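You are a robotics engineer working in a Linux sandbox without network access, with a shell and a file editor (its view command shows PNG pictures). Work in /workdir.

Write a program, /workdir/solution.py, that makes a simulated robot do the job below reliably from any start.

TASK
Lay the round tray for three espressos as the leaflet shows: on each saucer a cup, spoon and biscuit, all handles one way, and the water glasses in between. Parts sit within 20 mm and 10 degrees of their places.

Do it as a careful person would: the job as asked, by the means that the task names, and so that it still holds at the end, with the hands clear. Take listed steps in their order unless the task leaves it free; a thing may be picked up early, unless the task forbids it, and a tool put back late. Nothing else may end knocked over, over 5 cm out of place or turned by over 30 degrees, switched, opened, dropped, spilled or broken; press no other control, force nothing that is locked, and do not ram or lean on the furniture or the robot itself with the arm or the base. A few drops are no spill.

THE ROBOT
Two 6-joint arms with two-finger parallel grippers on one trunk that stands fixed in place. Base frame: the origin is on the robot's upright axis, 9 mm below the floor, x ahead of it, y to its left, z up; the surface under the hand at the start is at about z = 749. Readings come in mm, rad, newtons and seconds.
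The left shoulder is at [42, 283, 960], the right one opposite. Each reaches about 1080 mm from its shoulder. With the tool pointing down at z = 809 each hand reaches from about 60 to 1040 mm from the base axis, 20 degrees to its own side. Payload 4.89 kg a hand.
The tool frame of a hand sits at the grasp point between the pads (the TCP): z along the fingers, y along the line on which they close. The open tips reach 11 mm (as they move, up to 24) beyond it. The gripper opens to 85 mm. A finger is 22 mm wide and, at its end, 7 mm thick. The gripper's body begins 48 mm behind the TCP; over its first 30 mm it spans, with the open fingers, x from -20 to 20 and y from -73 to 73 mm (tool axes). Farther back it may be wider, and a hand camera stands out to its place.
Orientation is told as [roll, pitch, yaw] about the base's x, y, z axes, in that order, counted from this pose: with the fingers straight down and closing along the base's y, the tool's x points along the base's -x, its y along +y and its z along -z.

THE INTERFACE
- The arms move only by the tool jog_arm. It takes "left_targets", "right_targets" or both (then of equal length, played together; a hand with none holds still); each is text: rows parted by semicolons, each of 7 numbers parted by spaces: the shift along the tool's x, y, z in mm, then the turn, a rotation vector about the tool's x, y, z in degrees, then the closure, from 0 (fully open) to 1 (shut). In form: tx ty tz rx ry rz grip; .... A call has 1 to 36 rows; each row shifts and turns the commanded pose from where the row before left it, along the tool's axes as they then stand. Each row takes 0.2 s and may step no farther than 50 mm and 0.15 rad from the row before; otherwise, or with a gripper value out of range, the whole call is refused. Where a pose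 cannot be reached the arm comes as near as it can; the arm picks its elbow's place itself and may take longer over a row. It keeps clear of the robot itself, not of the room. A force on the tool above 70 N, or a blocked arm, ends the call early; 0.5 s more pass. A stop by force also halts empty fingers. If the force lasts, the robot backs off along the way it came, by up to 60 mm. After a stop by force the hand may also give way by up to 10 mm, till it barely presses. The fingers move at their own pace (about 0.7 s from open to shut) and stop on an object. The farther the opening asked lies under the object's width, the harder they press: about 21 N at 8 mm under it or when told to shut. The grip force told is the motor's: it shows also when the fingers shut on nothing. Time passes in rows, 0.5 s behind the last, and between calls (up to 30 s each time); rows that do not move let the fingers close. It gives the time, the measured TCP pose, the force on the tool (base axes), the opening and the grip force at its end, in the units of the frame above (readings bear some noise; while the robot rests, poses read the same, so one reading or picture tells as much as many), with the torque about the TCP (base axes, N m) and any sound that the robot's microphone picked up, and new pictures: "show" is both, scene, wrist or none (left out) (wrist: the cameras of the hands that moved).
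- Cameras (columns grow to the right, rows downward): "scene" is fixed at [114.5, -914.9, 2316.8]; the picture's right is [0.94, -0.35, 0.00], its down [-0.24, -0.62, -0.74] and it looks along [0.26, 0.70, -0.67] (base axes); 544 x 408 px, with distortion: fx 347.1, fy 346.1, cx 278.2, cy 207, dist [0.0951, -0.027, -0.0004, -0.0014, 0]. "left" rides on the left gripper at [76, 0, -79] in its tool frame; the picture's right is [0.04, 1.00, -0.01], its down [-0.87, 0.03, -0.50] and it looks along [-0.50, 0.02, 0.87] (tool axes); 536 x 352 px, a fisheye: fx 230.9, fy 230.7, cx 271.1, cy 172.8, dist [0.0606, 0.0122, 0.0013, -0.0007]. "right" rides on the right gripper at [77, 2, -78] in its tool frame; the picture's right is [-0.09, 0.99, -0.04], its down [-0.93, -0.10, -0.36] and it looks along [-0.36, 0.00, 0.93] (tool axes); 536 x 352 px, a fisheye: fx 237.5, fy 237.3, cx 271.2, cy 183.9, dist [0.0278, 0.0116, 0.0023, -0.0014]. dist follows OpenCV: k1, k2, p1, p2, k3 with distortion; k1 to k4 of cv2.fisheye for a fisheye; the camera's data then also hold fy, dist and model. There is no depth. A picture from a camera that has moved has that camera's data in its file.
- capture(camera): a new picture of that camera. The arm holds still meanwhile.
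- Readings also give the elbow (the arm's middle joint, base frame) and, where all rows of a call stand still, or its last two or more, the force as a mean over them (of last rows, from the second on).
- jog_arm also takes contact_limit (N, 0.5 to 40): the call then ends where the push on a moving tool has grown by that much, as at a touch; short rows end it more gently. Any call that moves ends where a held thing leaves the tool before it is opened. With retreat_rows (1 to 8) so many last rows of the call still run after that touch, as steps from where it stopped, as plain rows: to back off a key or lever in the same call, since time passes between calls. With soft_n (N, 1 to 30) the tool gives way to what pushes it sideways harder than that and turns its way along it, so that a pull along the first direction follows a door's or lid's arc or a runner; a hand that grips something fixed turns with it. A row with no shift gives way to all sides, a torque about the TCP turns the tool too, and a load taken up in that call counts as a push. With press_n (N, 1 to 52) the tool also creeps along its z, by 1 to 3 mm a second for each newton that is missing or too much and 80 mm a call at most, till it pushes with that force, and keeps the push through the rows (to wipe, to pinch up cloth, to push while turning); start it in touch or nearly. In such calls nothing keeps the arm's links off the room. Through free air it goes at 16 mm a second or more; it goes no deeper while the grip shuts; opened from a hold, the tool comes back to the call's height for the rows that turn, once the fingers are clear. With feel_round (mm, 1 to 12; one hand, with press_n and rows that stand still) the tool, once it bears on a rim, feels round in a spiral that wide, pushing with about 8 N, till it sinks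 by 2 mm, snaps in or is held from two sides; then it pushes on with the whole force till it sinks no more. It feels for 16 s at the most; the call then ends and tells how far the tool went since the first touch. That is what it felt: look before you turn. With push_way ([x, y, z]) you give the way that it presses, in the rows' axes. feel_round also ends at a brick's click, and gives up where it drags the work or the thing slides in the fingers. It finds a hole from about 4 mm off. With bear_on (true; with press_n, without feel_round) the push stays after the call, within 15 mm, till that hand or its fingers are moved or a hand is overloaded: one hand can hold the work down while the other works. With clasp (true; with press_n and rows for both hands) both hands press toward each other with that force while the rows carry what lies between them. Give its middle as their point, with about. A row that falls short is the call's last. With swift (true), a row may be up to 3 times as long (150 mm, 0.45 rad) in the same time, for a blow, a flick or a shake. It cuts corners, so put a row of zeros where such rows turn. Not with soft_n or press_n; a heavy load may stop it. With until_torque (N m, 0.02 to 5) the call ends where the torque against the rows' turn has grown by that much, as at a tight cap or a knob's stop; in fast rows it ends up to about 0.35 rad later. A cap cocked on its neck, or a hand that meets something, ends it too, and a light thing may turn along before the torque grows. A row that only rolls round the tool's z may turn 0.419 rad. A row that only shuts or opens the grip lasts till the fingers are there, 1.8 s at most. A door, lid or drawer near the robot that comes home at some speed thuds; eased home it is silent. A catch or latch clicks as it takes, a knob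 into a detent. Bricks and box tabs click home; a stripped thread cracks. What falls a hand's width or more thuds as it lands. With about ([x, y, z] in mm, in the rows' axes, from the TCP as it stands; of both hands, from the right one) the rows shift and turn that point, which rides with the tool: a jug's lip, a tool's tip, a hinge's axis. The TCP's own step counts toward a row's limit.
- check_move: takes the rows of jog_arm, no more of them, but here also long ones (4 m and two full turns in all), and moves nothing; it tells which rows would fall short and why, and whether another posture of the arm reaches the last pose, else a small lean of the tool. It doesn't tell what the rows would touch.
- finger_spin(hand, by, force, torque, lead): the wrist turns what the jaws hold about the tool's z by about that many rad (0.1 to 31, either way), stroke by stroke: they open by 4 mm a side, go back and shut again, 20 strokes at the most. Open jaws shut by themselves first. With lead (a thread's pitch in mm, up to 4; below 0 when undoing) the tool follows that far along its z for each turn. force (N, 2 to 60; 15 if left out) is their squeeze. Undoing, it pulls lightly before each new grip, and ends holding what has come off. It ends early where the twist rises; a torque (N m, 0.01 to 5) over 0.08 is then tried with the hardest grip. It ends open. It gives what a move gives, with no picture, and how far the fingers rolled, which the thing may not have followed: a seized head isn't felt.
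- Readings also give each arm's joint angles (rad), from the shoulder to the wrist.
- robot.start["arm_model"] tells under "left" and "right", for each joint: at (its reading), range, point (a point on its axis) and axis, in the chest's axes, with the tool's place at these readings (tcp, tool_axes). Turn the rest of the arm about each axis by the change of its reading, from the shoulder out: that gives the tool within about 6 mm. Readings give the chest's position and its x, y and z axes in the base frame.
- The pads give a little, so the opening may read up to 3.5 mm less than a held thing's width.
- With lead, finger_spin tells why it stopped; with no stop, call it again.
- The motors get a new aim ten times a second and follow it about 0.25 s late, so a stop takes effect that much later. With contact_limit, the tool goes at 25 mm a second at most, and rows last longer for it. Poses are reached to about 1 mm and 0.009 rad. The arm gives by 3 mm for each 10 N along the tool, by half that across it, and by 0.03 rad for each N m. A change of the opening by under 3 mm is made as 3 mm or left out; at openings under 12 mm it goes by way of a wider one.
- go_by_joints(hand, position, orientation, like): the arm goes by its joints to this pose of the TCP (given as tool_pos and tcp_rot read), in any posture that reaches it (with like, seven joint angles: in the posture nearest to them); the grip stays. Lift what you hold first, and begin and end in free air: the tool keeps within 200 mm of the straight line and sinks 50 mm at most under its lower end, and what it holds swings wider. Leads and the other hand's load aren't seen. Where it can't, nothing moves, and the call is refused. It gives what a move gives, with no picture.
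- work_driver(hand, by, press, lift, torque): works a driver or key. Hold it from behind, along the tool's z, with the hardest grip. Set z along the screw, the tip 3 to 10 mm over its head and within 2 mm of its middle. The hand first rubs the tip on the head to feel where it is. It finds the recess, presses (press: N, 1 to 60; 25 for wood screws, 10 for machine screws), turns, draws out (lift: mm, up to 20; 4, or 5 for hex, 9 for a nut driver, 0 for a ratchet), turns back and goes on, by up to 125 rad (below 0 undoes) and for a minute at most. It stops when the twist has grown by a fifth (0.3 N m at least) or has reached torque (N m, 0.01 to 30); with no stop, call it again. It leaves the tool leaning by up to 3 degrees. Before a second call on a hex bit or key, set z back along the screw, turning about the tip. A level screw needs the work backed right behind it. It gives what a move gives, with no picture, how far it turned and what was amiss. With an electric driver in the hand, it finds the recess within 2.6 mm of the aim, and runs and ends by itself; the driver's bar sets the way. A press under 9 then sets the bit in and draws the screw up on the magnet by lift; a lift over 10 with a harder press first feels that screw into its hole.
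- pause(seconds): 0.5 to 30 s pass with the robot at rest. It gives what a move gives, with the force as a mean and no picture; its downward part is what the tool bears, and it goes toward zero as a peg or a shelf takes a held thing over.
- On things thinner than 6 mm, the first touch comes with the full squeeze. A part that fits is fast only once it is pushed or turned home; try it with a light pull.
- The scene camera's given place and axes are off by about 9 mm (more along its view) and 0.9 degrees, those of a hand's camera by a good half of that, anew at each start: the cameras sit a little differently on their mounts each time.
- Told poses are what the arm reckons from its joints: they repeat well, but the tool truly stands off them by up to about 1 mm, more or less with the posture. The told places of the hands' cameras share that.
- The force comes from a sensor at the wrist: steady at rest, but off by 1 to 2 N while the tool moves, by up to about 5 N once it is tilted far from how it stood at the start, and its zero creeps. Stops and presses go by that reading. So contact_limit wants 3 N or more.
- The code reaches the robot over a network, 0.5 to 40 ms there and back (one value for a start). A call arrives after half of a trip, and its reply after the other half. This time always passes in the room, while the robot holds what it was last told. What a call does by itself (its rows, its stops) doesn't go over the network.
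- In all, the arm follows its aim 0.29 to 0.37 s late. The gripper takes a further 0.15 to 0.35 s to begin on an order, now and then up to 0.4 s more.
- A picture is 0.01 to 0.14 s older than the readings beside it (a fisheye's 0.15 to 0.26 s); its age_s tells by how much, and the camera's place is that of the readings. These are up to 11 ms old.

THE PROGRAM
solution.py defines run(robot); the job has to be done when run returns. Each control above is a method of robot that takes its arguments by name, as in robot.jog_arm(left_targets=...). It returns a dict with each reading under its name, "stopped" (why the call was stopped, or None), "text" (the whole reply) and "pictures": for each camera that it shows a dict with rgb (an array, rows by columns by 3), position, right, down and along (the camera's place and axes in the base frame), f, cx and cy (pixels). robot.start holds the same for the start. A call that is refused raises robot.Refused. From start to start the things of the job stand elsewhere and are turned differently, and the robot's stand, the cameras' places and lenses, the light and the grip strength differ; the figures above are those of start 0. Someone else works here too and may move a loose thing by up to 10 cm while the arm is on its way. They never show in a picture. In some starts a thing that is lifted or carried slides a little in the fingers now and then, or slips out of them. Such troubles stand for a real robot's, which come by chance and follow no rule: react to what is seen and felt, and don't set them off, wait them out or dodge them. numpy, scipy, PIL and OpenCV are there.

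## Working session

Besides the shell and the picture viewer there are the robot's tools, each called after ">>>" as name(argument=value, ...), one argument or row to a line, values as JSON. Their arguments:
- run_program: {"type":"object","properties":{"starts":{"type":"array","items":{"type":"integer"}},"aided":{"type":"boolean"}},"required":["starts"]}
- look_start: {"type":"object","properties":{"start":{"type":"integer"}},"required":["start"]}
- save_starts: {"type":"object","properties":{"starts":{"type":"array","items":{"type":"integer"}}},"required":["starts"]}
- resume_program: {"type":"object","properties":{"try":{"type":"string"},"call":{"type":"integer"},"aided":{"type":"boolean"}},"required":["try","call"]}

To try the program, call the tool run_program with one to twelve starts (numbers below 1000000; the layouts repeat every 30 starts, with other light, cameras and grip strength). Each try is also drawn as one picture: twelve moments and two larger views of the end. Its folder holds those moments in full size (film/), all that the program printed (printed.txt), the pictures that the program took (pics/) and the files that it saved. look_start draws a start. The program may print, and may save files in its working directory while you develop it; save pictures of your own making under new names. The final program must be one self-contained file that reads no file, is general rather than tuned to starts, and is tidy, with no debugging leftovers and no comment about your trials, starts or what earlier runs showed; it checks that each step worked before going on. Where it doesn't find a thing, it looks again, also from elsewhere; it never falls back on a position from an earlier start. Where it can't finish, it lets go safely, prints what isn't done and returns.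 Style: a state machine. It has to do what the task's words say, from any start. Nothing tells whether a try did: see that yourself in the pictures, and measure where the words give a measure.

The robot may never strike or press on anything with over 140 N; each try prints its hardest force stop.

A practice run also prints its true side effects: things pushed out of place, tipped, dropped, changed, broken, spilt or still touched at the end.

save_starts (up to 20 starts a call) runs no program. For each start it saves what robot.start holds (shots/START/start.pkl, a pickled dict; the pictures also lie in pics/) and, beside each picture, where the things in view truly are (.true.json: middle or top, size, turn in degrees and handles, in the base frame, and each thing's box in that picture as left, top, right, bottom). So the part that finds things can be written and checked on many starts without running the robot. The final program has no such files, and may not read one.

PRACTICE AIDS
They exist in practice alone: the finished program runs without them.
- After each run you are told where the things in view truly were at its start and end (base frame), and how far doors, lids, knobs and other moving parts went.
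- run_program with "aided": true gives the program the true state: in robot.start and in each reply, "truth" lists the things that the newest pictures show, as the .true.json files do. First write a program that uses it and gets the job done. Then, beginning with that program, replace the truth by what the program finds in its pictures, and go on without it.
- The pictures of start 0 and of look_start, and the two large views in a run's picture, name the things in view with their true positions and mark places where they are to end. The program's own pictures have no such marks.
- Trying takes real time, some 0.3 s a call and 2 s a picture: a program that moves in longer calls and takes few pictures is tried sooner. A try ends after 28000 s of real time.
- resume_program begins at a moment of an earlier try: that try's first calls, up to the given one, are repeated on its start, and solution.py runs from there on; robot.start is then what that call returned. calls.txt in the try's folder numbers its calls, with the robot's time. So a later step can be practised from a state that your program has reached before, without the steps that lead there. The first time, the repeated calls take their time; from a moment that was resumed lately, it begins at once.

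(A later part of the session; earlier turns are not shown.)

View /workdir/v/a.png

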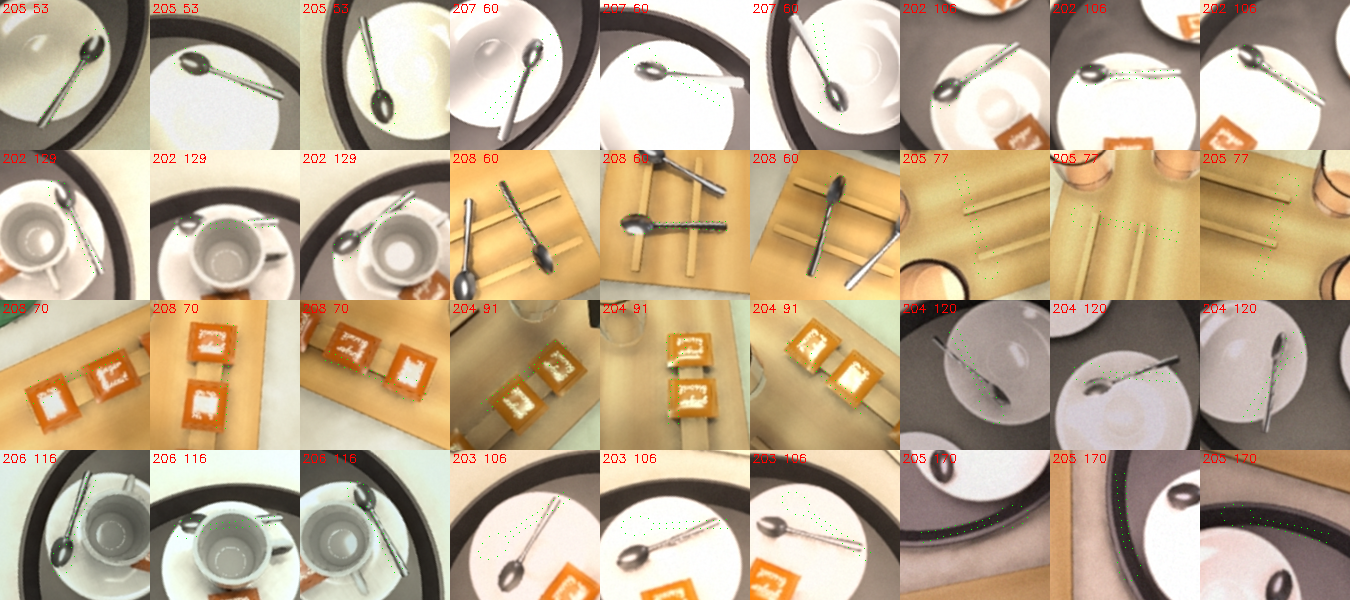

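```bash
cd /workdir && wc -l src/* && cat src/10_head.py src/40_view.py src/60_things.py
```

```text
   60 src/10_head.py
   75 src/20_arm.py
   26 src/30_gripper.py
   63 src/40_view.py
  115 src/45_hand.py
   93 src/50_tray.py
  186 src/60_things.py
  108 src/65_finder.py
  107 src/70_plan.py
  130 src/80_table.py
  262 src/90_job.py
   60 src/dev_aided.py
   30 src/dev_drop.py
   26 src/dev_exp.py
   82 src/dev_log.py
   70 src/dev_survey.py
 1493 total
from collections import Counter, namedtuple

import cv2
import numpy as np
from scipy.optimize import least_squares
from scipy.spatial.transform import Rotation

UP = np.array([0.0, 0.0, 1.0])
TOOL_DOWN = np.diag([-1.0, 1.0, -1.0])
FULL_OPENING, SQUEEZE = 85.0, 9.0

# The tray at its nominal size; heights count from the table.
TRAY_RADIUS, TRAY_FLOOR, TRAY_RIM = 175.0, 5.0, 23.5
BOARD_TOP = 10.0
HOVER = 135.0
COVERS = 3


class Trouble(Exception):
    """A step did not go as planned."""


def wrap(angle, period=2 * np.pi):
    return (angle + period / 2) % period - period / 2


def heading(angle):
    """Level unit vector(s) at an angle from the base's x."""
    angle = np.asarray(angle, float)
    return np.stack([np.cos(angle), np.sin(angle), np.zeros_like(angle)], -1)


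def turn(rotvec):
    return Rotation.from_rotvec(rotvec).as_matrix()


def yawed(angle):
    return turn(np.multiply.outer(angle, UP))


def rotvec_of(matrix):
    return Rotation.from_matrix(matrix).as_rotvec()


def length(vectors):
    return np.linalg.norm(vectors, axis=-1)


def unit(vectors):
    return vectors / length(vectors)[..., None]


def dot(a, b):
    return np.sum(a * b, -1)


def combinations(*ranges):
    return [axis.ravel() for axis in np.meshgrid(*ranges, indexing="ij")]


class View:
    """A picture of a hand's camera, with the geometry that ties it to the base frame."""

    WIDEST = np.radians(59)

    def __init__(self, picture, tool_position, tool_axes, opening, mount):
        self.rgb = picture["rgb"].astype(np.float32)
        self.focal = np.array([picture["f"], picture["fy"]])
        self.middle = np.array([picture["cx"], picture["cy"]])
        self.bend = np.append(np.array(picture["dist"])[3::-1], 1.0)
        told_axes = np.stack([picture["right"], picture["down"], picture["along"]], 1)
        self.told = np.array(picture["position"], float), turn(rotvec_of(told_axes))
        self.remount(mount)
        hidden = np.zeros(self.rgb.shape[:2], np.uint8)
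        for part in gripper_parts(opening):
            pixels = self.project(tool_position + part @ tool_axes.T)
            cv2.fillConvexPoly(hidden, cv2.convexHull(pixels.astype(np.int32)), 1)
        hidden = cv2.dilate(hidden, cv2.getStructuringElement(cv2.MORPH_ELLIPSE, (13, 13)))
        rows, columns = np.indices(hidden.shape)
        off_axis = length((np.stack([columns, rows], -1) - self.middle) / self.focal)
        in_lens = off_axis < self.WIDEST * np.polyval(self.bend, self.WIDEST ** 2)
        clear = (in_lens & (hidden == 0))[3:-3, 3:-3]
        self.clear = np.pad(clear, 3).astype(np.float32)

    def remount(self, mount):
        """Correct the told place by a shift and a turn, both in the camera's own axes."""
        position, axes = self.told
        self.position = position + axes @ mount[:3]
        self.axes = axes @ turn(mount[3:])

    def project(self, points):
        local = (points - self.position) @ self.axes
        radius = np.hypot(local[..., 0], local[..., 1]) + 1e-9
        angle = np.minimum(np.arctan2(radius, local[..., 2]), 1.5)
        scale = angle * np.polyval(self.bend, angle ** 2) / radius
        return local[..., :2] * scale[..., None] * self.focal + self.middle

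    def cast(self, pixels, height):
        """Where the rays through these pixels meet a level plane."""
        flat = (pixels - self.middle) / self.focal
        radius = angle = length(flat) + 1e-9
        for _ in range(10):
            angle = radius / np.polyval(self.bend, angle ** 2)
        rays = np.column_stack([flat * (np.sin(angle) / radius)[:, None], np.cos(angle)]) @ self.axes.T
        return self.position + rays * ((height - self.position[2]) / rays[:, 2])[:, None]

    def sample(self, points):
        """The colours at a grid of points, and which of them are in plain sight."""
        pixels = self.project(points).astype(np.float32)
        colours = cv2.remap(self.rgb, pixels, None, cv2.INTER_CUBIC, borderMode=cv2.BORDER_REPLICATE)
        return np.maximum(colours, 0), cv2.remap(self.clear, pixels, None, cv2.INTER_NEAREST)


def level_grid(centre, half_x, half_y, step):
    """Points on a level plane; rows go along x and columns along y."""
    xs, ys = (step * np.arange(-int(half / step), int(half / step) + 1) for half in (half_x, half_y))
    return centre + np.stack(np.meshgrid(xs, ys, [0.0], indexing="ij"), -1)[:, :, 0]


def slopes(image, blur=1.0):
    """An image's change per pixel along its rows' and its columns' index."""
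    image = cv2.GaussianBlur(image, (0, 0), blur)
    return cv2.Sobel(image, -1, 0, 1, scale=0.125), cv2.Sobel(image, -1, 1, 0, scale=0.125)


def oval(half_x, half_y, height, count, middle=0.0):
    """Points on a level ellipse, each followed by its outward normal."""
    spokes = heading((np.arange(count) + 0.5) * 2 * np.pi / count)
    normals = spokes * [half_y, half_x, 0]
    return np.hstack([spokes * [half_x, half_y, 0] + [middle, 0, height], normals / length(normals)[:, None]])


def both_sides(points, normal):
    """Points with their outward normal, and their mirror images."""
    edge = np.hstack([points, np.tile(normal, (len(points), 1))])
    return np.vstack([edge, edge * np.tile(1 - 2 * np.abs(normal), 2)])


def hole(outline):
    return outline * [1, 1, 1, -1, -1, -1]


class Thing:
    """A part, or a place for one. Its position is the middle of its foot; measures are nominal.

    symmetry: in how many turns about the upright it looks the same. apart: how near two can be.
    EDGES, sure: the pieces of its outline, and how well they must match for it to count as seen.
    TINT, contrast: the mix of log colours that falls outward across them, and what is a faint fall.
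    heights: how far above the table its foot may be. sweep: the step in which its yaw is tried.
    POSTS: upright cylinders that cover it, as (x, y, top, radius, slope of a hollow top).
    pinch, bite, shifts: the point that the fingers take, how far their tips go beyond it, and how
    far along the thing it may be moved. width, room: its width there, and the extra opening.
    azimuths, tilts, crosses: the hand's allowed turn about the upright, about the line on which
    the fingers close, and across that line, in degrees.
    slide: how far the fingers come in along themselves. span, sag: how far it stands out and hangs
    down when carried. drop: how high above its place it is let go.
    """

    symmetry, tall, apart, contrast, heights, sweep = 1, False, 40, 0.04, (0, 5, 10, 16), 0
    bite, shifts, crosses, slide, sag, drop = 0.0, [0], [0], 0.0, 0.0, 0.5

    def __init__(self, position, yaw, size, pitch=0.0):
        self.position, self.yaw, self.size, self.pitch = np.array(position, float), yaw, size, pitch
        # As last seen: its margin, how well its outline matched, and the share of that in sight.
        self.match, self.likeness, self.in_sight = 0.0, 0.0, 0.0

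    def at(self, points):
        return self.position + self.size * np.asarray(points, float) @ yawed(self.yaw).T

    @classmethod
    def tint(cls, rgb):
        return cv2.GaussianBlur(np.log(rgb + 12) @ np.float32(cls.TINT), (0, 0), 0.6)

    def margin(self, finder, fits):
        """Above zero if it is there, given how well each piece of its outline matches."""
        return fits.mean() - self.sure

    def posts(self):
        posts = np.array(self.POSTS, float)
        return np.column_stack([self.at(posts[:, :3]), self.size * posts[:, 3], posts[:, 4]])

    def in_the_way(self):
        """Those of its posts that the hand which takes it has to keep off."""
        return np.zeros((0, 5))

    def distance(self, other):
        return length((self.position - other.position)[:2])

    def angle(self, other):
        return np.degrees(abs(wrap(self.yaw - other.yaw, 2 * np.pi / self.symmetry)))

    def clashes(self, other):
        """Whether the two cannot both be there."""
        return (type(other) is type(self) or self.tall and other.tall) and self.distance(other) < self.apart

    @property
    def grip_width(self):
        return self.size * self.width

    @property
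    def opening(self):
        return self.grip_width + self.room

    def grasps(self):
        """Tool poses in its own frame, and how awkward each is."""
        *angles, shift = combinations(self.azimuths, self.tilts, self.crosses, [0, 180], self.shifts)
        azimuth, tilt, cross, flip = np.radians(angles)
        axes = Rotation.from_euler("ZXY", np.column_stack([azimuth, cross, -tilt])).as_matrix()
        axes = axes @ yawed(flip) @ TOOL_DOWN
        tips = self.size * (self.pinch + np.outer(shift, [1, 0, self.pitch])) + self.bite * axes[:, :, 2]
        if not self.bite:
            # A flat thing is taken by the lower corner of the tips.
            tips += heading(azimuth) * (7 * np.tanh(3 * tilt))[:, None] + np.outer(11 * np.sin(tilt), UP)
        awkward = tilt ** 2 + 4 * (cross - cross.mean()) ** 2 + 0.01 * np.abs(shift)
        return tips - tip_depth(self.grip_width) * axes[:, :, 2], axes, awkward


class Tray(Thing):
    EDGES, sure, TINT, heights = [oval(TRAY_RADIUS, TRAY_RADIUS, TRAY_RIM, 120)], 0.55, (-0.5, -0.5, 0), [0]
    POSTS = [(0, 0, 26, TRAY_RADIUS, 1.15), (0, 0, TRAY_FLOOR, TRAY_RADIUS, 0), (0, 0, 0, 3000, 0)]


class Saucer(Thing):
    name, symmetry = "saucer", 48
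    EDGES, sure, TINT, heights = [oval(63, 63, 15, 72)], 0.5, (0, 0, 1), (3, 10)
    POSTS = [(0, 0, 18, 63, 0.19)]
    pinch, bite, width, room = (0, -57.5, 20.5), 11.3, 6, 12
    azimuths, tilts, crosses = [0], [0], [48]
    slide, span, sag, drop = 30.0, 63, 42, 4.0


class Spoon(Thing):
    name, apart, on_saucer, facing = "spoon", 12, (40.5, -4, 16), 88
    EDGES = [oval(14.5, 9.7, 5.5, 20, middle=34), both_sides(np.linspace((-47, 4.2, 4), (17, 2.4, 4), 22), (0, 1, 0))]
    sure, contrast, heights, sweep = 0.27, 0.15, (2, 9, 16, 23), 5
    POSTS = [(34, 0, 9, 13, 0)] + [(x, 0, 9, 4, 0) for x in range(-46, 20, 8)]
    pinch, shifts, width, room = (0, 0, 1.5), [0, -11, -22, -33], 6.5, 12
    azimuths, tilts, crosses = [0, 180], [15, 22, 30, 38], range(-24, 25, 4)
    span = 50

    @classmethod
    def tint(cls, rgb):
        """Steel may be lighter or darker than what it lies on: take how much it differs from that."""
        change = np.log((cv2.GaussianBlur(rgb, (0, 0), 0.6) + 12) / (cv2.medianBlur(rgb.astype(np.uint8), 51) + np.float32(12)))
        tint = np.tanh(2 * np.hypot(change.mean(-1), change[..., 2] - change[..., 0]))
        return cv2.morphologyEx(tint, cv2.MORPH_CLOSE, cv2.getStructuringElement(cv2.MORPH_ELLIPSE, (5, 5)))

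    def margin(self, finder, fits):
        """Unlike other thin lines, it has a glint in its bowl and its handle comes to an end."""
        ends = np.array([[(x, 0, 4) for x in range(first, first + 10, 2)] for first in (-62, -46)])
        middle, brim, ends = (self.at(points + self.pitch * points[..., :1] * UP) for points in
                              (level_grid([34, 0, 5.5], 9, 4, 1), oval(12, 7.5, 5.5, 24, 34)[None, :, :3], ends))
        glint = np.median([(view.sample(middle)[0].mean(-1).max() + 12) / (np.percentile(view.sample(brim)[0].mean(-1), 75) + 12)
                           for view in finder.views])
        ending = np.mean([np.diff(finder.sample(view, ends)[0].mean(1)) for view in finder.views])
        self.parts = np.log(glint), ending
        return min(fits.mean() - self.sure, np.log(glint) - 0.42, ending - 0.17)

    def clashes(self, other):
        return isinstance(other, Spoon) and length(self.at([34, 0, 0]) - other.at([34, 0, 0])) < self.apart


class Biscuit(Thing):
    name, symmetry, apart, on_saucer, facing = "biscuit", 2, 28, (-46.5, 0, 19), 90
    EDGES = [both_sides(np.linspace((-19, 18.3, 4), (19, 18.3, 4), 14), (0, 1, 0)),
             both_sides(np.linspace((22, -16, 4), (22, 16, 4), 12), (1, 0, 0))]
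    sure, TINT, contrast, heights, sweep = 0.45, (1.5, -1.5, 0), 0.08, (4, 12, 20), 7.5
    POSTS = [(0, 0, 9, 19, 0)] + [(x, y, 8, 9, 0) for x in (-14, 14) for y in (-11, 0, 11)]
    pinch, width, room = (0, 0, -2.5), 44, 12
    azimuths, tilts = [90, 270], range(20, 51, 5)
    span = 29

    def margin(self, finder, fits):
        """Its wrapper is redder than what lies round it, on every side."""
        outline = np.vstack(self.EDGES)
        rings = self.at([outline[:, :3] + away * outline[:, 3:] for away in (-3, 6)])
        inside, outside = np.median([finder.sample(view, rings)[0] for view in finder.views], 0)
        self.parts = np.percentile(inside, 65), np.percentile(inside, 65) - np.percentile(outside, 75)
        return min(fits.mean() - self.sure, np.percentile(inside, 65) - np.percentile(outside, 75) - 0.2)


class Cup(Thing):
    name, tall, on_saucer, facing = "cup", True, (0, 0, 10.7), -90
    EDGES, sure, TINT = [hole(oval(25.5, 25.5, 55, 48)), oval(29, 29, 55, 48)], 0.53, (0, 0, 1)
    HANDLE = np.array([(36.6 + 9.8 * np.cos(angle), 0, 35.5 + 11.8 * np.sin(angle)) for angle in np.linspace(-1.75, 1.9, 24)])
    HANDLE_RADIUS = 2.56
    POSTS = [(0, 0, 55, 30, 0), (33, 0, 51, 6, 0), (40, 0, 51, 6, 0), (47, 0, 50, 6, 0)]
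    pinch, bite, width, room = (0, 0, 46), 10, 58, 12
    azimuths, tilts = range(0, 360, 10), range(0, 61, 5)
    span = 45

    def margin(self, finder, fits):
        """The rim's outer edge counts less, as it is lost against white."""
        return fits @ [0.75, 0.25] - self.sure

    def in_the_way(self):
        return self.posts()[1:]


class Glass(Thing):
    name, tall, symmetry = "glass", True, 48
    EDGES, sure, TINT = [hole(oval(24.7, 24.7, 72, 48)), oval(27.1, 27.1, 72, 48)], 0.48, (-0.5, -0.5, 0)
    POSTS = [(0, 0, 75, 27, 0)]
    pinch, bite, width, room = (0, 0, 64), 10, 53, 14
    azimuths, tilts = [0], range(0, 61, 5)
    span = 27


ORDER = (Saucer, Spoon, Biscuit, Cup, Glass)
```

```bash
cd /workdir && cat src/65_finder.py src/80_table.py
```

```text
def agreement(across, along, faint):
    """Near 1 where the tint falls clearly across an edge and stays the same along it."""
    return across / (np.hypot(across, 2 * along) + faint)


class Finder:
    """Finds things of one kind by matching their outline to the edges in some views."""

    STEP = 1.3

    def __init__(self, kind, size, views, cups=()):
        self.kind, self.size, self.views = kind, size, views
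        self.outline = np.vstack(kind.EDGES)
        self.tints, self.clears = {}, {}
        for view in views:
            self.tints[view], self.clears[view] = kind.tint(view.rgb), view.clear.copy()
            for cup in cups:
                body = cup.at(np.vstack([oval(30, 30, 55, 24), oval(24, 24, 10, 24)])[:, :3])
                cv2.fillConvexPoly(self.clears[view], cv2.convexHull(view.project(body).astype(np.int32)), 0)

    def sample(self, view, points):
        """The tint at a grid of points, and which of them are in plain sight."""
        pixels = view.project(points).astype(np.float32)
        return (cv2.remap(self.tints[view], pixels, None, cv2.INTER_CUBIC),
                cv2.remap(self.clears[view], pixels, None, cv2.INTER_NEAREST))

    def edge(self, view, points, normals, tangents):
        """The tint's fall across an edge and along it, and which of its points are in plain sight."""
        tints, clears = zip(*(self.sample(view, points + 1.1 * way) for way in (-normals, normals, -tangents, tangents)))
        return tints[0] - tints[1], tints[2] - tints[3], clears[0] * clears[1]

    def edges(self, poses):
        """The same for the outline in poses (x, y, z, yaw, pitch); indexed by view, pose and point."""
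        turns = yawed(poses[:, 3]).transpose(0, 2, 1)
        points, normals = poses[:, None, :3] + self.size * self.outline[:, :3] @ turns, self.outline[:, 3:] @ turns
        points[..., 2] += np.outer(poses[:, 4], self.size * self.outline[:, 0])
        return np.stack([self.edge(view, points, normals, np.cross(UP, normals)) for view in self.views], 1)

    def refine(self, thing):
        """The best match near a thing's pose."""
        kind, depth = self.kind, len(self.views) > 1
        steps = [1, 1, 3 * depth, np.radians(kind.sweep) / 2.7, 0.05 * (depth and kind is Spoon)]
        moves = np.column_stack(combinations(*[[0, -step, step] if step else [0] for step in steps]))
        pose = np.array([*thing.position, thing.yaw, thing.pitch])
        weights = self.edges(pose[None])[2]
        around = np.pad(level_grid(np.zeros(3), 6, 6, 1.2).reshape(-1, 3), ((0, 0), (0, 2)))
        for changes in [around] + [scale * moves for scale in (2, 1, 1, 0.5, 0.5, 0.25, 0.25, 0.12)]:
            poses = pose + changes
            across, along, _ = self.edges(poses)
            sharpness = (weights * across / np.sqrt(np.hypot(across, along) + 0.05)).mean((0, 2))
            pose = poses[np.argmax(sharpness - 0.3 * poses[:, 4] ** 2)]
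        across, along, _ = self.edges(pose[None])
        firsts = np.cumsum([0] + [len(edge) for edge in kind.EDGES[:-1]])
        fit, seen, whole = (np.add.reduceat(values.sum((0, 1)), firsts) for values in
                            (weights * agreement(across, along, kind.contrast), weights, np.ones_like(weights)))
        found = kind(pose[:3], pose[3], self.size, pose[4])
        found.likeness, found.in_sight = (fit / (seen + 1)).mean(), (seen / whole).min()
        found.match = found.margin(self, fit / (seen + 1))
        return found

    def handle_yaw(self, cup, expected=None):
        """The way in which a cup's handle points; it may be lighter or darker than what is behind it."""
        yaws = np.radians(np.arange(0, 360, 1.0))
        points = cup.position + self.size * Cup.HANDLE @ yawed(yaws).transpose(0, 2, 1)
        score = 0 if expected is None else 0.12 * (np.abs(wrap(yaws - expected)) < 0.4)
        for view in self.views:
            rays = unit(points - view.position)
            normals = np.cross(unit(np.gradient(points, axis=1)), rays)
            both = 1
            for side in (unit(normals), -unit(normals)):
                across, along, clear = self.edge(view, points + self.size * Cup.HANDLE_RADIUS * side, side, np.cross(rays, side))
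                weights = clear * length(normals)
                both = both * (dot(weights, np.abs(agreement(across, along, 0.012))) + 1) / (weights.sum(1) + 3)
            score = score + np.sqrt(both) / len(self.views)
        return yaws[score.argmax()]

    def search(self, centre, radius):
        """The things round a point on the table, the surest first."""
        kind, outline = self.kind, self.outline
        half = int(self.size * length(outline[:, :2]).max() / self.STEP) + 1
        grid = level_grid(centre, radius + half * self.STEP, radius + half * self.STEP, self.STEP)
        best, poses = np.zeros(grid.shape[:2], np.float32), np.zeros((*grid.shape[:2], 2))
        for height in kind.heights:
            field, count = 0, 0
            for view in self.views:
                tint, clear = self.sample(view, grid + (height + self.size * outline[:, 2].mean()) * UP)
                slope = np.array(slopes(tint, 0.6))
                field, count = field - slope * clear / (np.hypot(*slope) + 0.5 * kind.contrast), count + clear
            field /= np.maximum(count, 0.6 * len(self.views))
            for yaw in np.radians(np.arange(0, 360 / kind.symmetry, kind.sweep or 360)):
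                cells = np.round(self.size * outline[:, :3] @ yawed(yaw).T / self.STEP).astype(int) + half
                normals = np.vstack([edge[:, 3:] / len(edge) for edge in kind.EDGES]) @ yawed(yaw).T
                kernel = np.zeros((2 * half + 1, 2 * half + 1, 3), np.float32)
                np.add.at(kernel, (cells[:, 0], cells[:, 1]), normals)
                score = sum(cv2.filter2D(field[axis], -1, kernel[..., axis]) for axis in (0, 1))
                poses[score > best] = height, yaw
                best = np.maximum(best, score)
        best[length(grid - centre) > radius] = 0
        found = []
        for _ in range(40):
            cell = np.unravel_index(best.argmax(), best.shape)
            rough = kind(grid[cell] + poses[cell][0] * UP, poses[cell][1], self.size)
            if len(found) < 7 and rough.margin(self, np.full(len(kind.EDGES), best[cell] / len(kind.EDGES) + 0.15)) > -0.1:
                found.append(self.refine(rough))
            best[length(grid - grid[cell]) < 12] = 0
        return sorted((thing for thing in found if thing.match > 0 and thing.in_sight > 0.55), key=lambda thing: -thing.match)


class Table:
    """What is known of the tray, the parts and their places."""

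    # The leaflet's plan: bearings about the tray's middle from the back, far places first.
    SAUCER_RING, SAUCER_BEARINGS = 92.0, np.radians([0, 120, -120])
    GLASS_RING, GLASS_BEARINGS = 121.0, np.radians([60, -60, 180])
    # How far from the middle of the views things are seen well, and at all.
    NEAR, FAR = 100.0, 165.0
    # The likeness under which a part is plainly not where it was.
    FAINT = 0.28

    def __init__(self, rim, radius, facing):
        self.size = radius / TRAY_RADIUS
        self.tray = Tray(rim - self.size * TRAY_RIM * UP, facing, self.size)
        self.height = self.tray.position[2]
        self.things, self.rails, self.vacated = [], [], []

    def all_of(self, kind):
        """The parts of a kind, the surest first."""
        return sorted((thing for thing in self.things if isinstance(thing, kind)), key=lambda thing: -thing.match)

    def nearest(self, place, within=np.inf):
        """The part of the place's kind that is nearest to it, or None."""
        near = [thing for thing in self.all_of(type(place)) if thing.distance(place) < within]
        return min(near, key=place.distance, default=None)

    def is_filled(self, place, distance, angle):
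        thing = self.nearest(place, distance)
        return thing is not None and thing.angle(place) < angle

    def is_ready(self, place):
        """Whether a place has its saucer, if it needs one, and nothing lies where a cup or glass would stand."""
        if place.tall and any(isinstance(thing, (Spoon, Biscuit)) and thing.distance(place) < 24 for thing in self.things):
            return False
        return isinstance(place, (Saucer, Glass)) or any(saucer.distance(place) < 55 for saucer in self.all_of(Saucer))

    def on_tray(self, thing):
        return thing.distance(self.tray) < self.size * TRAY_RADIUS

    def spare_for(self, place):
        """The parts that could go to a place: the one that is almost there, or those not yet laid."""
        kind = type(place)
        if self.nearest(place, 60):
            return [self.nearest(place)]
        laid = {self.nearest(other, 30) for other in self.places(kind)} - {None}
        spare = [thing for thing in self.all_of(kind) if thing not in laid][:COVERS - len(laid)]
        return [thing for thing in spare if self.on_tray(thing)] or spare

    def tall_beside(self, poses, within):
        """The other cup or glass that is nearest to any of these poses, or None."""
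        distances = {thing: min(map(thing.distance, poses)) for thing in self.things if thing.tall and thing not in poses}
        return min((thing for thing in distances if distances[thing] < within), key=distances.get, default=None)

    def take(self, thing):
        self.things.remove(thing)
        self.rails.clear()
        if thing.bite and not self.on_tray(thing) and all(thing.distance(spot) > 20 for spot in self.vacated):
            self.vacated.append(thing)

    def note_rail(self, hand, spoon):
        """If the tips have stopped on a rail under a spoon, keep them off that spot from now on."""
        lowest = (hand.position + np.concatenate(gripper_parts(hand.opening)) @ hand.axes.T)[:, 2].min()
        if self.on_tray(spoon) or lowest < self.height + BOARD_TOP + 4:
            return False
        middle = hand.position + hand.axes @ [-8 * np.sign(hand.axes[2, 0]), 0, tip_depth(hand.opening)]
        self.rails += [[*(middle + aside * hand.axes[:, 1])[:2], lowest + 2, 7, 0] for aside in (-12, 0, 12)]
        return True

    def places(self, kind):
        tray = self.tray
        if kind is Glass:
            return [Glass(point, 0, self.size) for point in tray.at(self.GLASS_RING * heading(self.GLASS_BEARINGS) + TRAY_FLOOR * UP)]
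        saucers = [Saucer(point, 0, self.size) for point in tray.at(self.SAUCER_RING * heading(self.SAUCER_BEARINGS) + TRAY_FLOOR * UP)]
        if kind is Saucer:
            return saucers
        places = []
        for saucer in saucers:
            saucer.position[:2] = (self.nearest(saucer, 30) or saucer).position[:2]
            position = saucer.position + tray.at(kind.on_saucer) - tray.position
            places.append(kind(position, tray.yaw + np.radians(kind.facing), self.size))
        return places

    def posts(self, without=None):
        return np.vstack([thing.posts() for thing in [self.tray] + self.things if thing is not without] + self.rails)

    def finder(self, kind, views):
        return Finder(kind, self.size, views, () if kind.tall else self.all_of(Cup))

    def update(self, views, point, afresh):
        """Take in what some views show round a point; with afresh, look for parts even if none is missing."""
        spot = Thing([*point[:2], self.height], 0, self.size)
        if spot.distance(self.tray) < 140:
            for tray in self.finder(Tray, views).search(self.tray.position, 120)[:1]:
                if tray.distance(self.tray) > 5:
                    self.tray.position[:2] = tray.position[:2]
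        for kind in reversed(ORDER):
            finder = self.finder(kind, views)
            for thing in self.all_of(kind):
                if thing.distance(spot) < (self.FAR if kind.tall else self.NEAR):
                    self.follow(thing, finder, thing.distance(spot) < self.NEAR)
            if afresh or kind.tall or len(self.all_of(kind)) < COVERS:
                for found in finder.search(spot.position, self.FAR):
                    if not any(found.clashes(thing) for thing in self.things):
                        self.add(found, views)

    def follow(self, thing, finder, near):
        """Measure a known part again, or forget it if it is plainly not there."""
        found = finder.refine(thing)
        if found.in_sight > 0.6:
            is_there = found.match > -0.1 if near else found.likeness > self.FAINT
            if near or not is_there:
                self.things.remove(thing)
            if near and is_there:
                self.add(found, finder.views, thing.yaw)

    def add(self, thing, views, expected_yaw=None):
        if isinstance(thing, Cup):
            thing.yaw = Finder(Cup, self.size, views, [thing]).handle_yaw(thing, expected_yaw)
        self.things.append(thing)

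    def is_unchanged(self, thing, view):
        """Whether a view shows a part, and the tall ones round it, where they were."""
        for other in self.things:
            if other is thing or other.tall and other.distance(thing) < 130:
                found = self.finder(type(other), [view]).refine(other)
                if found.in_sight > 0.6 and (found.likeness < self.FAINT or other is thing and found.distance(other) > 6):
                    return False
        return True
```

```bash
cd /workdir && cat src/90_job.py src/dev_log.py
```

```text
class Job:
    """The state machine: each state is a method that returns the next one."""

    TRIES, TROUBLES = 10, 25
    # How far a part may be off, in mm and degrees: when first laid, later on, and by the task.
    TIGHT, LOOSE, ALLOWED = (8, 6), (15, 8.5), (20, 10)
    # Where to look for parts, from the tray's middle.
    BOARDS = [(-10, 340, 0), (130, 340, 0), (-30, -330, 0), (80, -310, 0), (190, -310, 0)]
    EVERYWHERE = [(x, y, 0) for x in (-120, 30, 180) for y in range(-480, 481, 160)]

    def __init__(self, robot):
        self.robot = robot
        self.hands = [Hand(robot, side) for side in ("left", "right")]
        self.hand = self.hands[0]
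        self.rim = self.table = self.slot = self.place = self.plan = None
        self.tries, self.laid, self.doubts, self.troubles = Counter(), Counter(), Counter(), 0
        self.spots, self.failed_grasps = [], []
        self.loaded = self.reviewed = False

    def run(self):
        state = self.find_tray
        while state:
            try:
                state = state()
            except (Trouble, self.robot.Refused) as trouble:
                print(f"{state.__name__}: {trouble}")
                self.troubles += 1
                state = self.recover if self.troubles < self.TROUBLES + 4 else None
        self.report()

    # States

    def find_tray(self):
        self.tries[Tray] += 1
        hand = self.use(self.hands[(self.tries[Tray] + 1) % 2])
        around = np.array([800.0, 0.0, 765.0])
        for ahead, aside, distance in [(0, 80, 470), (-100, 200, 520), (80, -60, 520)]:
            self.rim = dark_disc(hand.look(around + [ahead, -aside, 0] * hand.arm.mirror, distance, roll=0), around)
            if self.rim:
                return self.measure_tray
        raise Trouble("the tray is not in sight")

    def measure_tray(self):
        """Both cameras learn their mounts from the tray's rim; a touch tells its height."""
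        (rim, radius), views, fits = self.rim, [], []
        for hand in sorted(self.hands, key=lambda hand: length(hand.arm.base - rim)):
            inward = self.use(hand).arm.mirror[1]
            own = [hand.look(rim - [0, 40 * inward, 0], distance, (forward, left * inward), roll, aside)
                   for distance, forward, left, roll, aside in RIM_VIEWS]
            if not fits:
                _, rim, radius = calibrate(own, rim, radius, 20)
                depth = (TRAY_RIM - TRAY_FLOOR) * radius / TRAY_RADIUS
                rim[2] = hand.touch(rim - [50, 20 * inward, depth]) + depth
            hand.mount, rim, radius = calibrate(own, rim, radius, 0.1)
            fits.append([*rim, radius])
            views += own
        if np.ptp(fits, axis=0).max() > 5:
            raise Trouble("the two cameras disagree about the tray")
        *rim, radius = np.mean(fits, 0)
        self.table = Table(rim, radius, table_heading(views, rim - TRAY_RIM * UP))
        self.spots = list(self.table.tray.at(self.BOARDS + sorted(self.EVERYWHERE, key=lambda spot: spot[1])))
        return self.scan

    def scan(self):
        """Look over the boards, and then elsewhere for as long as a part is missing."""
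        self.survey(self.spots.pop(0), afresh=True)
        complete = all(len(self.table.all_of(kind)) >= COVERS for kind in ORDER)
        return self.scan if len(self.spots) > (len(self.EVERYWHERE) if complete else 0) else self.next_place

    def next_place(self):
        """Find the first place, in the leaflet's order, that still wants its part."""
        table = self.table
        for kind in ORDER:
            for index, place in enumerate(table.places(kind)):
                slot = kind, index
                if table.is_filled(place, *(self.TIGHT if self.laid[slot] < 2 else self.LOOSE)):
                    self.laid[slot] = 2
                elif self.tries[slot] < self.TRIES and table.is_ready(place):
                    self.slot, self.place = slot, place
                    return self.choose_part
        return self.finish if self.reviewed else self.review

    def choose_part(self):
        spare = self.table.spare_for(self.place)
        if not spare:
            return self.search
        self.spots = []
        self.plan = cheapest(self.planner(thing).direct(thing, self.place) for thing in spare)
        return self.inspect

    def search(self):
        """Look at one more spot for a missing part, the nearest first."""
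        if not self.spots:
            self.tries[self.slot] += 4
            self.spots = sorted(self.table.tray.at(self.EVERYWHERE), key=lambda spot: length(spot - self.hand.position))
        self.survey(self.spots.pop(0), afresh=True)
        return self.next_place

    def inspect(self):
        """Look at the part closely and plan its move, or that of a cup or glass in its way."""
        table = self.table
        self.tries[self.slot] += 1
        self.survey(self.plan.thing.position, self.plan.hand)
        thing = table.nearest(self.plan.thing, 20)
        if thing is None:
            return self.next_place
        self.plan = self.planner(thing).to(self.place)
        if self.plan.cost > 5 and table.is_filled(self.place, *self.LOOSE):
            self.laid[self.slot] = 2
            return self.next_place
        blocker = table.tall_beside([thing, self.place], 130 if np.isinf(self.plan.cost) else 0 if thing.tall else 55)
        if blocker and (np.isinf(self.plan.cost) or table.on_tray(blocker)):
            self.plan = self.planner(blocker).aside()
        if np.isinf(self.plan.cost):
            raise Trouble(f"no grasp brings the {thing.name} to its place")
        return self.reach

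    def reach(self):
        _, hand, thing, _, (position, axes), _ = self.plan
        self.use(hand).opening, self.reviewed = thing.opening, False
        entry = position - thing.slide * axes[:, 2]
        hand.move(hand.arm.drawn_in(np.append(entry[:2], self.table.height + HOVER), axes), axes)
        if self.doubts[self.slot] < 2 and not self.table.is_unchanged(thing, hand.view()):
            self.doubts[self.slot] += 1
            self.survey(thing.position)
            return self.next_place
        hand.move(entry + 20 * UP, axes, 0.6)
        short = hand.feel(entry, axes)
        if thing.slide and short < 4:
            short = hand.feel(position, axes)
        if hand.reading["stopped"]:
            if isinstance(thing, Spoon) and short > 1.2 and self.table.note_rail(hand, thing):
                self.rise()
                return self.next_place
            if length(hand.position - position) > 6:
                self.failed_grasps.append(self.plan.pick)
                raise Trouble(f"the hand met something on its way to the {thing.name}")
            if not thing.slide:
                # The tips come forward as they close.
                hand.move(hand.position + (tip_depth(thing.grip_width) - tip_depth(thing.opening)) * UP, axes)
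        return self.grasp

    def grasp(self):
        hand, thing = self.hand, self.plan.thing
        hand.grip(thing.grip_width - SQUEEZE)
        if not hand.holds or abs(hand.width - thing.grip_width) > 6:
            self.failed_grasps.append(self.plan.pick)
            raise Trouble(f"the fingers did not get the {thing.name}")
        self.loaded = True
        self.table.take(thing)
        return self.carry

    def carry(self):
        _, hand, thing, place, pick, put = self.plan
        posts, (position, axes) = self.table.posts(), put
        held = (place.position - position) @ axes
        for height in max(pick[0][2], position[2]) + thing.sag + np.arange(30, 200, 10):
            ends = [(hand.arm.drawn_in(np.append(point[:2], height), frame), frame) for point, frame in (pick, put)]
            positions, frames = hand.arm.route(*ends, True, 80)
            feet = positions + frames @ held - thing.sag * UP
            if min(gaps(*hand.bulk(positions, frames, hand.width), posts).min(),
                   gaps(feet[:, None], np.zeros(1), posts + [0, 0, 0, thing.size * thing.span, 0]).min()) > 15:
                break
        above = position + 15 * UP + thing.sag * (UP + 0.5 * axes[:, 2] * [1, 1, 0])
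        for pose, pace in ((ends[0], 0.4), (ends[1], 0.7), ((above, axes), 0.5)):
            hand.move(*pose, pace, level=True)
            if not hand.holds:
                raise Trouble(f"the {thing.name} slipped out")
        return self.put_down

    def put_down(self):
        _, hand, thing, place, _, (position, axes) = self.plan
        hand.feel(position + thing.drop * UP, axes, 15 if thing.sag else 4)
        self.let_go()
        self.laid[self.slot] += place is self.place
        self.table.things.append(place)
        return self.check

    def check(self):
        self.survey(self.plan.place.position)
        return self.next_place

    def review(self):
        for saucer in self.table.places(Saucer):
            self.survey(saucer.position)
        self.reviewed = True
        return self.next_place

    def recover(self):
        """Bring a load back, or else set it down; then get clear and look again."""
        hand, plan = self.hand, self.plan
        if self.table is None:
            return self.find_tray if self.tries[Tray] < 4 and self.troubles < 4 else self.finish
        if self.loaded and hand.holds:
            if plan.place is not plan.thing:
                self.plan = plan._replace(place=plan.thing, pick=(hand.position, hand.axes), put=plan.pick)
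                return self.carry
            hand.feel(np.append(hand.position[:2], self.table.height), hand.axes)
        spot = hand.position
        self.let_go()
        if self.troubles >= self.TROUBLES:
            return self.finish
        if plan is None:
            return self.scan if self.spots else self.next_place
        self.survey(spot)
        return self.next_place

    def finish(self):
        for hand in self.hands:
            hand.park()

    # Helpers

    def planner(self, thing):
        return Planner(self.hands, self.table, thing, self.failed_grasps)

    def use(self, hand):
        """Work with this hand, the other out of its way."""
        for other in self.hands:
            if other is not hand:
                other.park()
        self.hand = hand
        return hand

    def survey(self, point, hand=None, afresh=False):
        """Look at the things round a point from three sides."""
        target, distance = np.append(point[:2], self.table.height + 35), 235
        hand = hand or self.hand
        if target[1] * hand.arm.mirror[1] > 200:
            hand = self.hands[int(target[1] < 0)]
        side = 0.17 if self.use(hand).position[1] < target[1] else -0.17
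        first = hand.look(target, distance, (-0.09, side))
        lower = (target - first.position)[0] / distance + 0.3
        self.table.update([first] + [hand.look(target, distance, lean) for lean in ((lower, 0), (-0.09, -side))], target, afresh)

    def let_go(self):
        hand, self.loaded = self.hand, False
        if self.plan and hand.opening < FULL_OPENING:
            hand.grip(self.plan.thing.opening)
            if self.plan.thing.slide:
                hand.move(hand.position - self.plan.thing.slide * hand.axes[:, 2], hand.axes, 0.2)
        self.rise()

    def rise(self):
        hand, height = self.hand, self.table.height + HOVER
        if hand.position[2] < height - 15:
            hand.move(hand.arm.drawn_in(np.append(hand.position[:2], height), hand.axes), hand.axes)

    def report(self):
        if self.table is None:
            print("Not done: the tray could not be measured, so nothing is laid.")
            return
        for kind in ORDER:
            missing = sum(not self.table.is_filled(place, *self.ALLOWED) for place in self.table.places(kind))
            if missing:
                print(f"Not done: the {kind.name} is missing or out of place at {missing} of its {COVERS} places.")


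def run(robot):
    Job(robot).run()


import pickle, traceback, builtins, time
np.set_printoptions(precision=1, suppress=True, linewidth=200)
SHOTS = []
LOG = open('log.txt', 'w')
def print(*a): builtins.print(round(JOB.hand.reading['time']), *a, file=LOG, flush=True)
def conv(t, s):
    for K in ORDER:
        if K.name in t['name']:
            p = np.array(t['centre'][:2] + [t['foot_top_z'][0]]); y = np.radians(t['yaw'])
            if K is Cup: p -= 11 * s * heading(y)
            if K is Spoon: p[2] = t['centre'][2] - 5.5
            if K is Biscuit: p[2] = t['centre'][2] - 4.5
            k = K(p, y, s); k.t = t
            return k
def diff(a, b, yaw):
    return f"{(a.position - b.position) @ yawed(yaw)} {np.degrees(wrap(a.yaw - b.yaw, 2 * np.pi / a.symmetry)) * (a.symmetry < 9):.1f}"
def _view(self):
    r = self.robot.capture(camera=self.side)
    pic = r["pictures"][self.side]
    v = View(pic, self.position, self.axes, min(self.width, FULL_OPENING), self.mount)
    v.truth = r.get('truth')
    v.rec = dict(cam=self.side, pic={**pic, 'rgb': cv2.imencode('.png', pic['rgb'])[1]}, truth=v.truth, pose=(self.position, self.axes),
                 opening=min(self.width, FULL_OPENING), mount=self.mount, tag='cal', time=self.reading['time'])
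    SHOTS.append(v.rec)
    return v
Hand.view = _view
def state_of(table): return [(t.name, t.position.copy(), t.yaw, t.pitch, t.match) for t in table.things]
_jog, _update, _unch, _check, _feel, _grasp = Hand.jog, Table.update, Table.is_unchanged, Job.check, Hand.feel, Job.grasp
def jog(self, steps, **o):
    r = _jog(self, steps, **o)
    if r and (not o or 'as was asked' not in r): print('   STOP', r[:150])
    if 'sound' in self.reading['text']: print('   SOUND', [l for l in self.reading['text'].split('\n') if 'sound' in l])
    return r
def feel(self, p, a, *f):
    r = _feel(self, p, a, *f)
    if self.reading['stopped']: print('   touch', 'put' if JOB.loaded else 'pick', round(r, 1))
    return r
def update(self, views, target, afresh):
    for v in views: v.rec.update(tag='trio', target=target, before=state_of(self), afresh=afresh)
    old, tray = list(self.things), self.tray.position.copy()
    _update(self, views, target, afresh)
    views[0].rec['after'] = state_of(self)
    if length(tray - self.tray.position) > 0: print('   TRAY MOVED', self.tray.position - tray)
    has = lambda L, t, d: any(type(c) is type(t) and c.distance(t) < d for c in L)
    for t in old:
        if not has(self.things, t, 8): print('   gone', len(SHOTS) - 3, t.name, t.position)
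    for t in self.things:
        if not has(old, t, 8) and not afresh: print('   new', len(SHOTS) - 3, t.name, t.position, round(t.match, 2))
    if afresh: print('   have', [len(self.all_of(k)) for k in ORDER])
    if views[-1].truth:
        T = [c for v in views for c in (conv(t, self.size) for t in v.truth) if c]
        for t in self.things:
            if t not in old:
                c = min((c for c in T if type(c) is type(t)), key=t.distance, default=None)
                if c is None or length(c.position - t.position) > 5 or t.symmetry < 9 and c.angle(t) > 3.5:
                    print('   SEEN WRONG', len(SHOTS) - 3, t.name, round(t.match, 2), c and diff(t, c, 0))
def unch(self, thing, view):
    view.rec.update(tag='hover', kind=thing.name, target=thing.position, before=state_of(self))
    r = _unch(self, thing, view)
    if not r: print('   changed', len(SHOTS) - 1, thing.name)
    return r
def grasp(self):
    try: return _grasp(self)
    finally: self.w = round(self.hand.width - self.plan.thing.grip_width, 1)
def check(self):
    r = _check(self); p = self.plan.place; c = self.table.nearest(p)
    t = min((c for c in (conv(t, p.size) for t in SHOTS[-1]['truth'] or []) if type(c) is type(p)), key=p.distance, default=None)
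    print(p.name, self.slot[1] if p is self.place else 'STOPOVER', self.plan.hand.side, 'cost', round(self.plan.cost, 1), 'w', self.w, 'ERR', c and diff(c, p, self.table.tray.yaw), c and round(c.match, 2), *(['true', diff(t, p, self.table.tray.yaw)] if t else []))
    return r
Hand.jog, Table.update, Table.is_unchanged, Job.check, Hand.feel, Job.grasp = jog, update, unch, check, feel, grasp
def run(robot):
    global JOB
    JOB = Job(robot)
    try:
        JOB.run()
    except Exception:
        print(traceback.format_exc())
    t = JOB.table
    print('END cpu', round(time.process_time()), 'heading', t and round(np.degrees(t.tray.yaw), 1))
    pickle.dump(dict(shots=SHOTS, tray=t and (t.tray.position, t.tray.yaw, t.size), mounts={h.side: h.mount for h in JOB.hands}, end=t and state_of(t)), open('shots.pkl', 'wb'))
```

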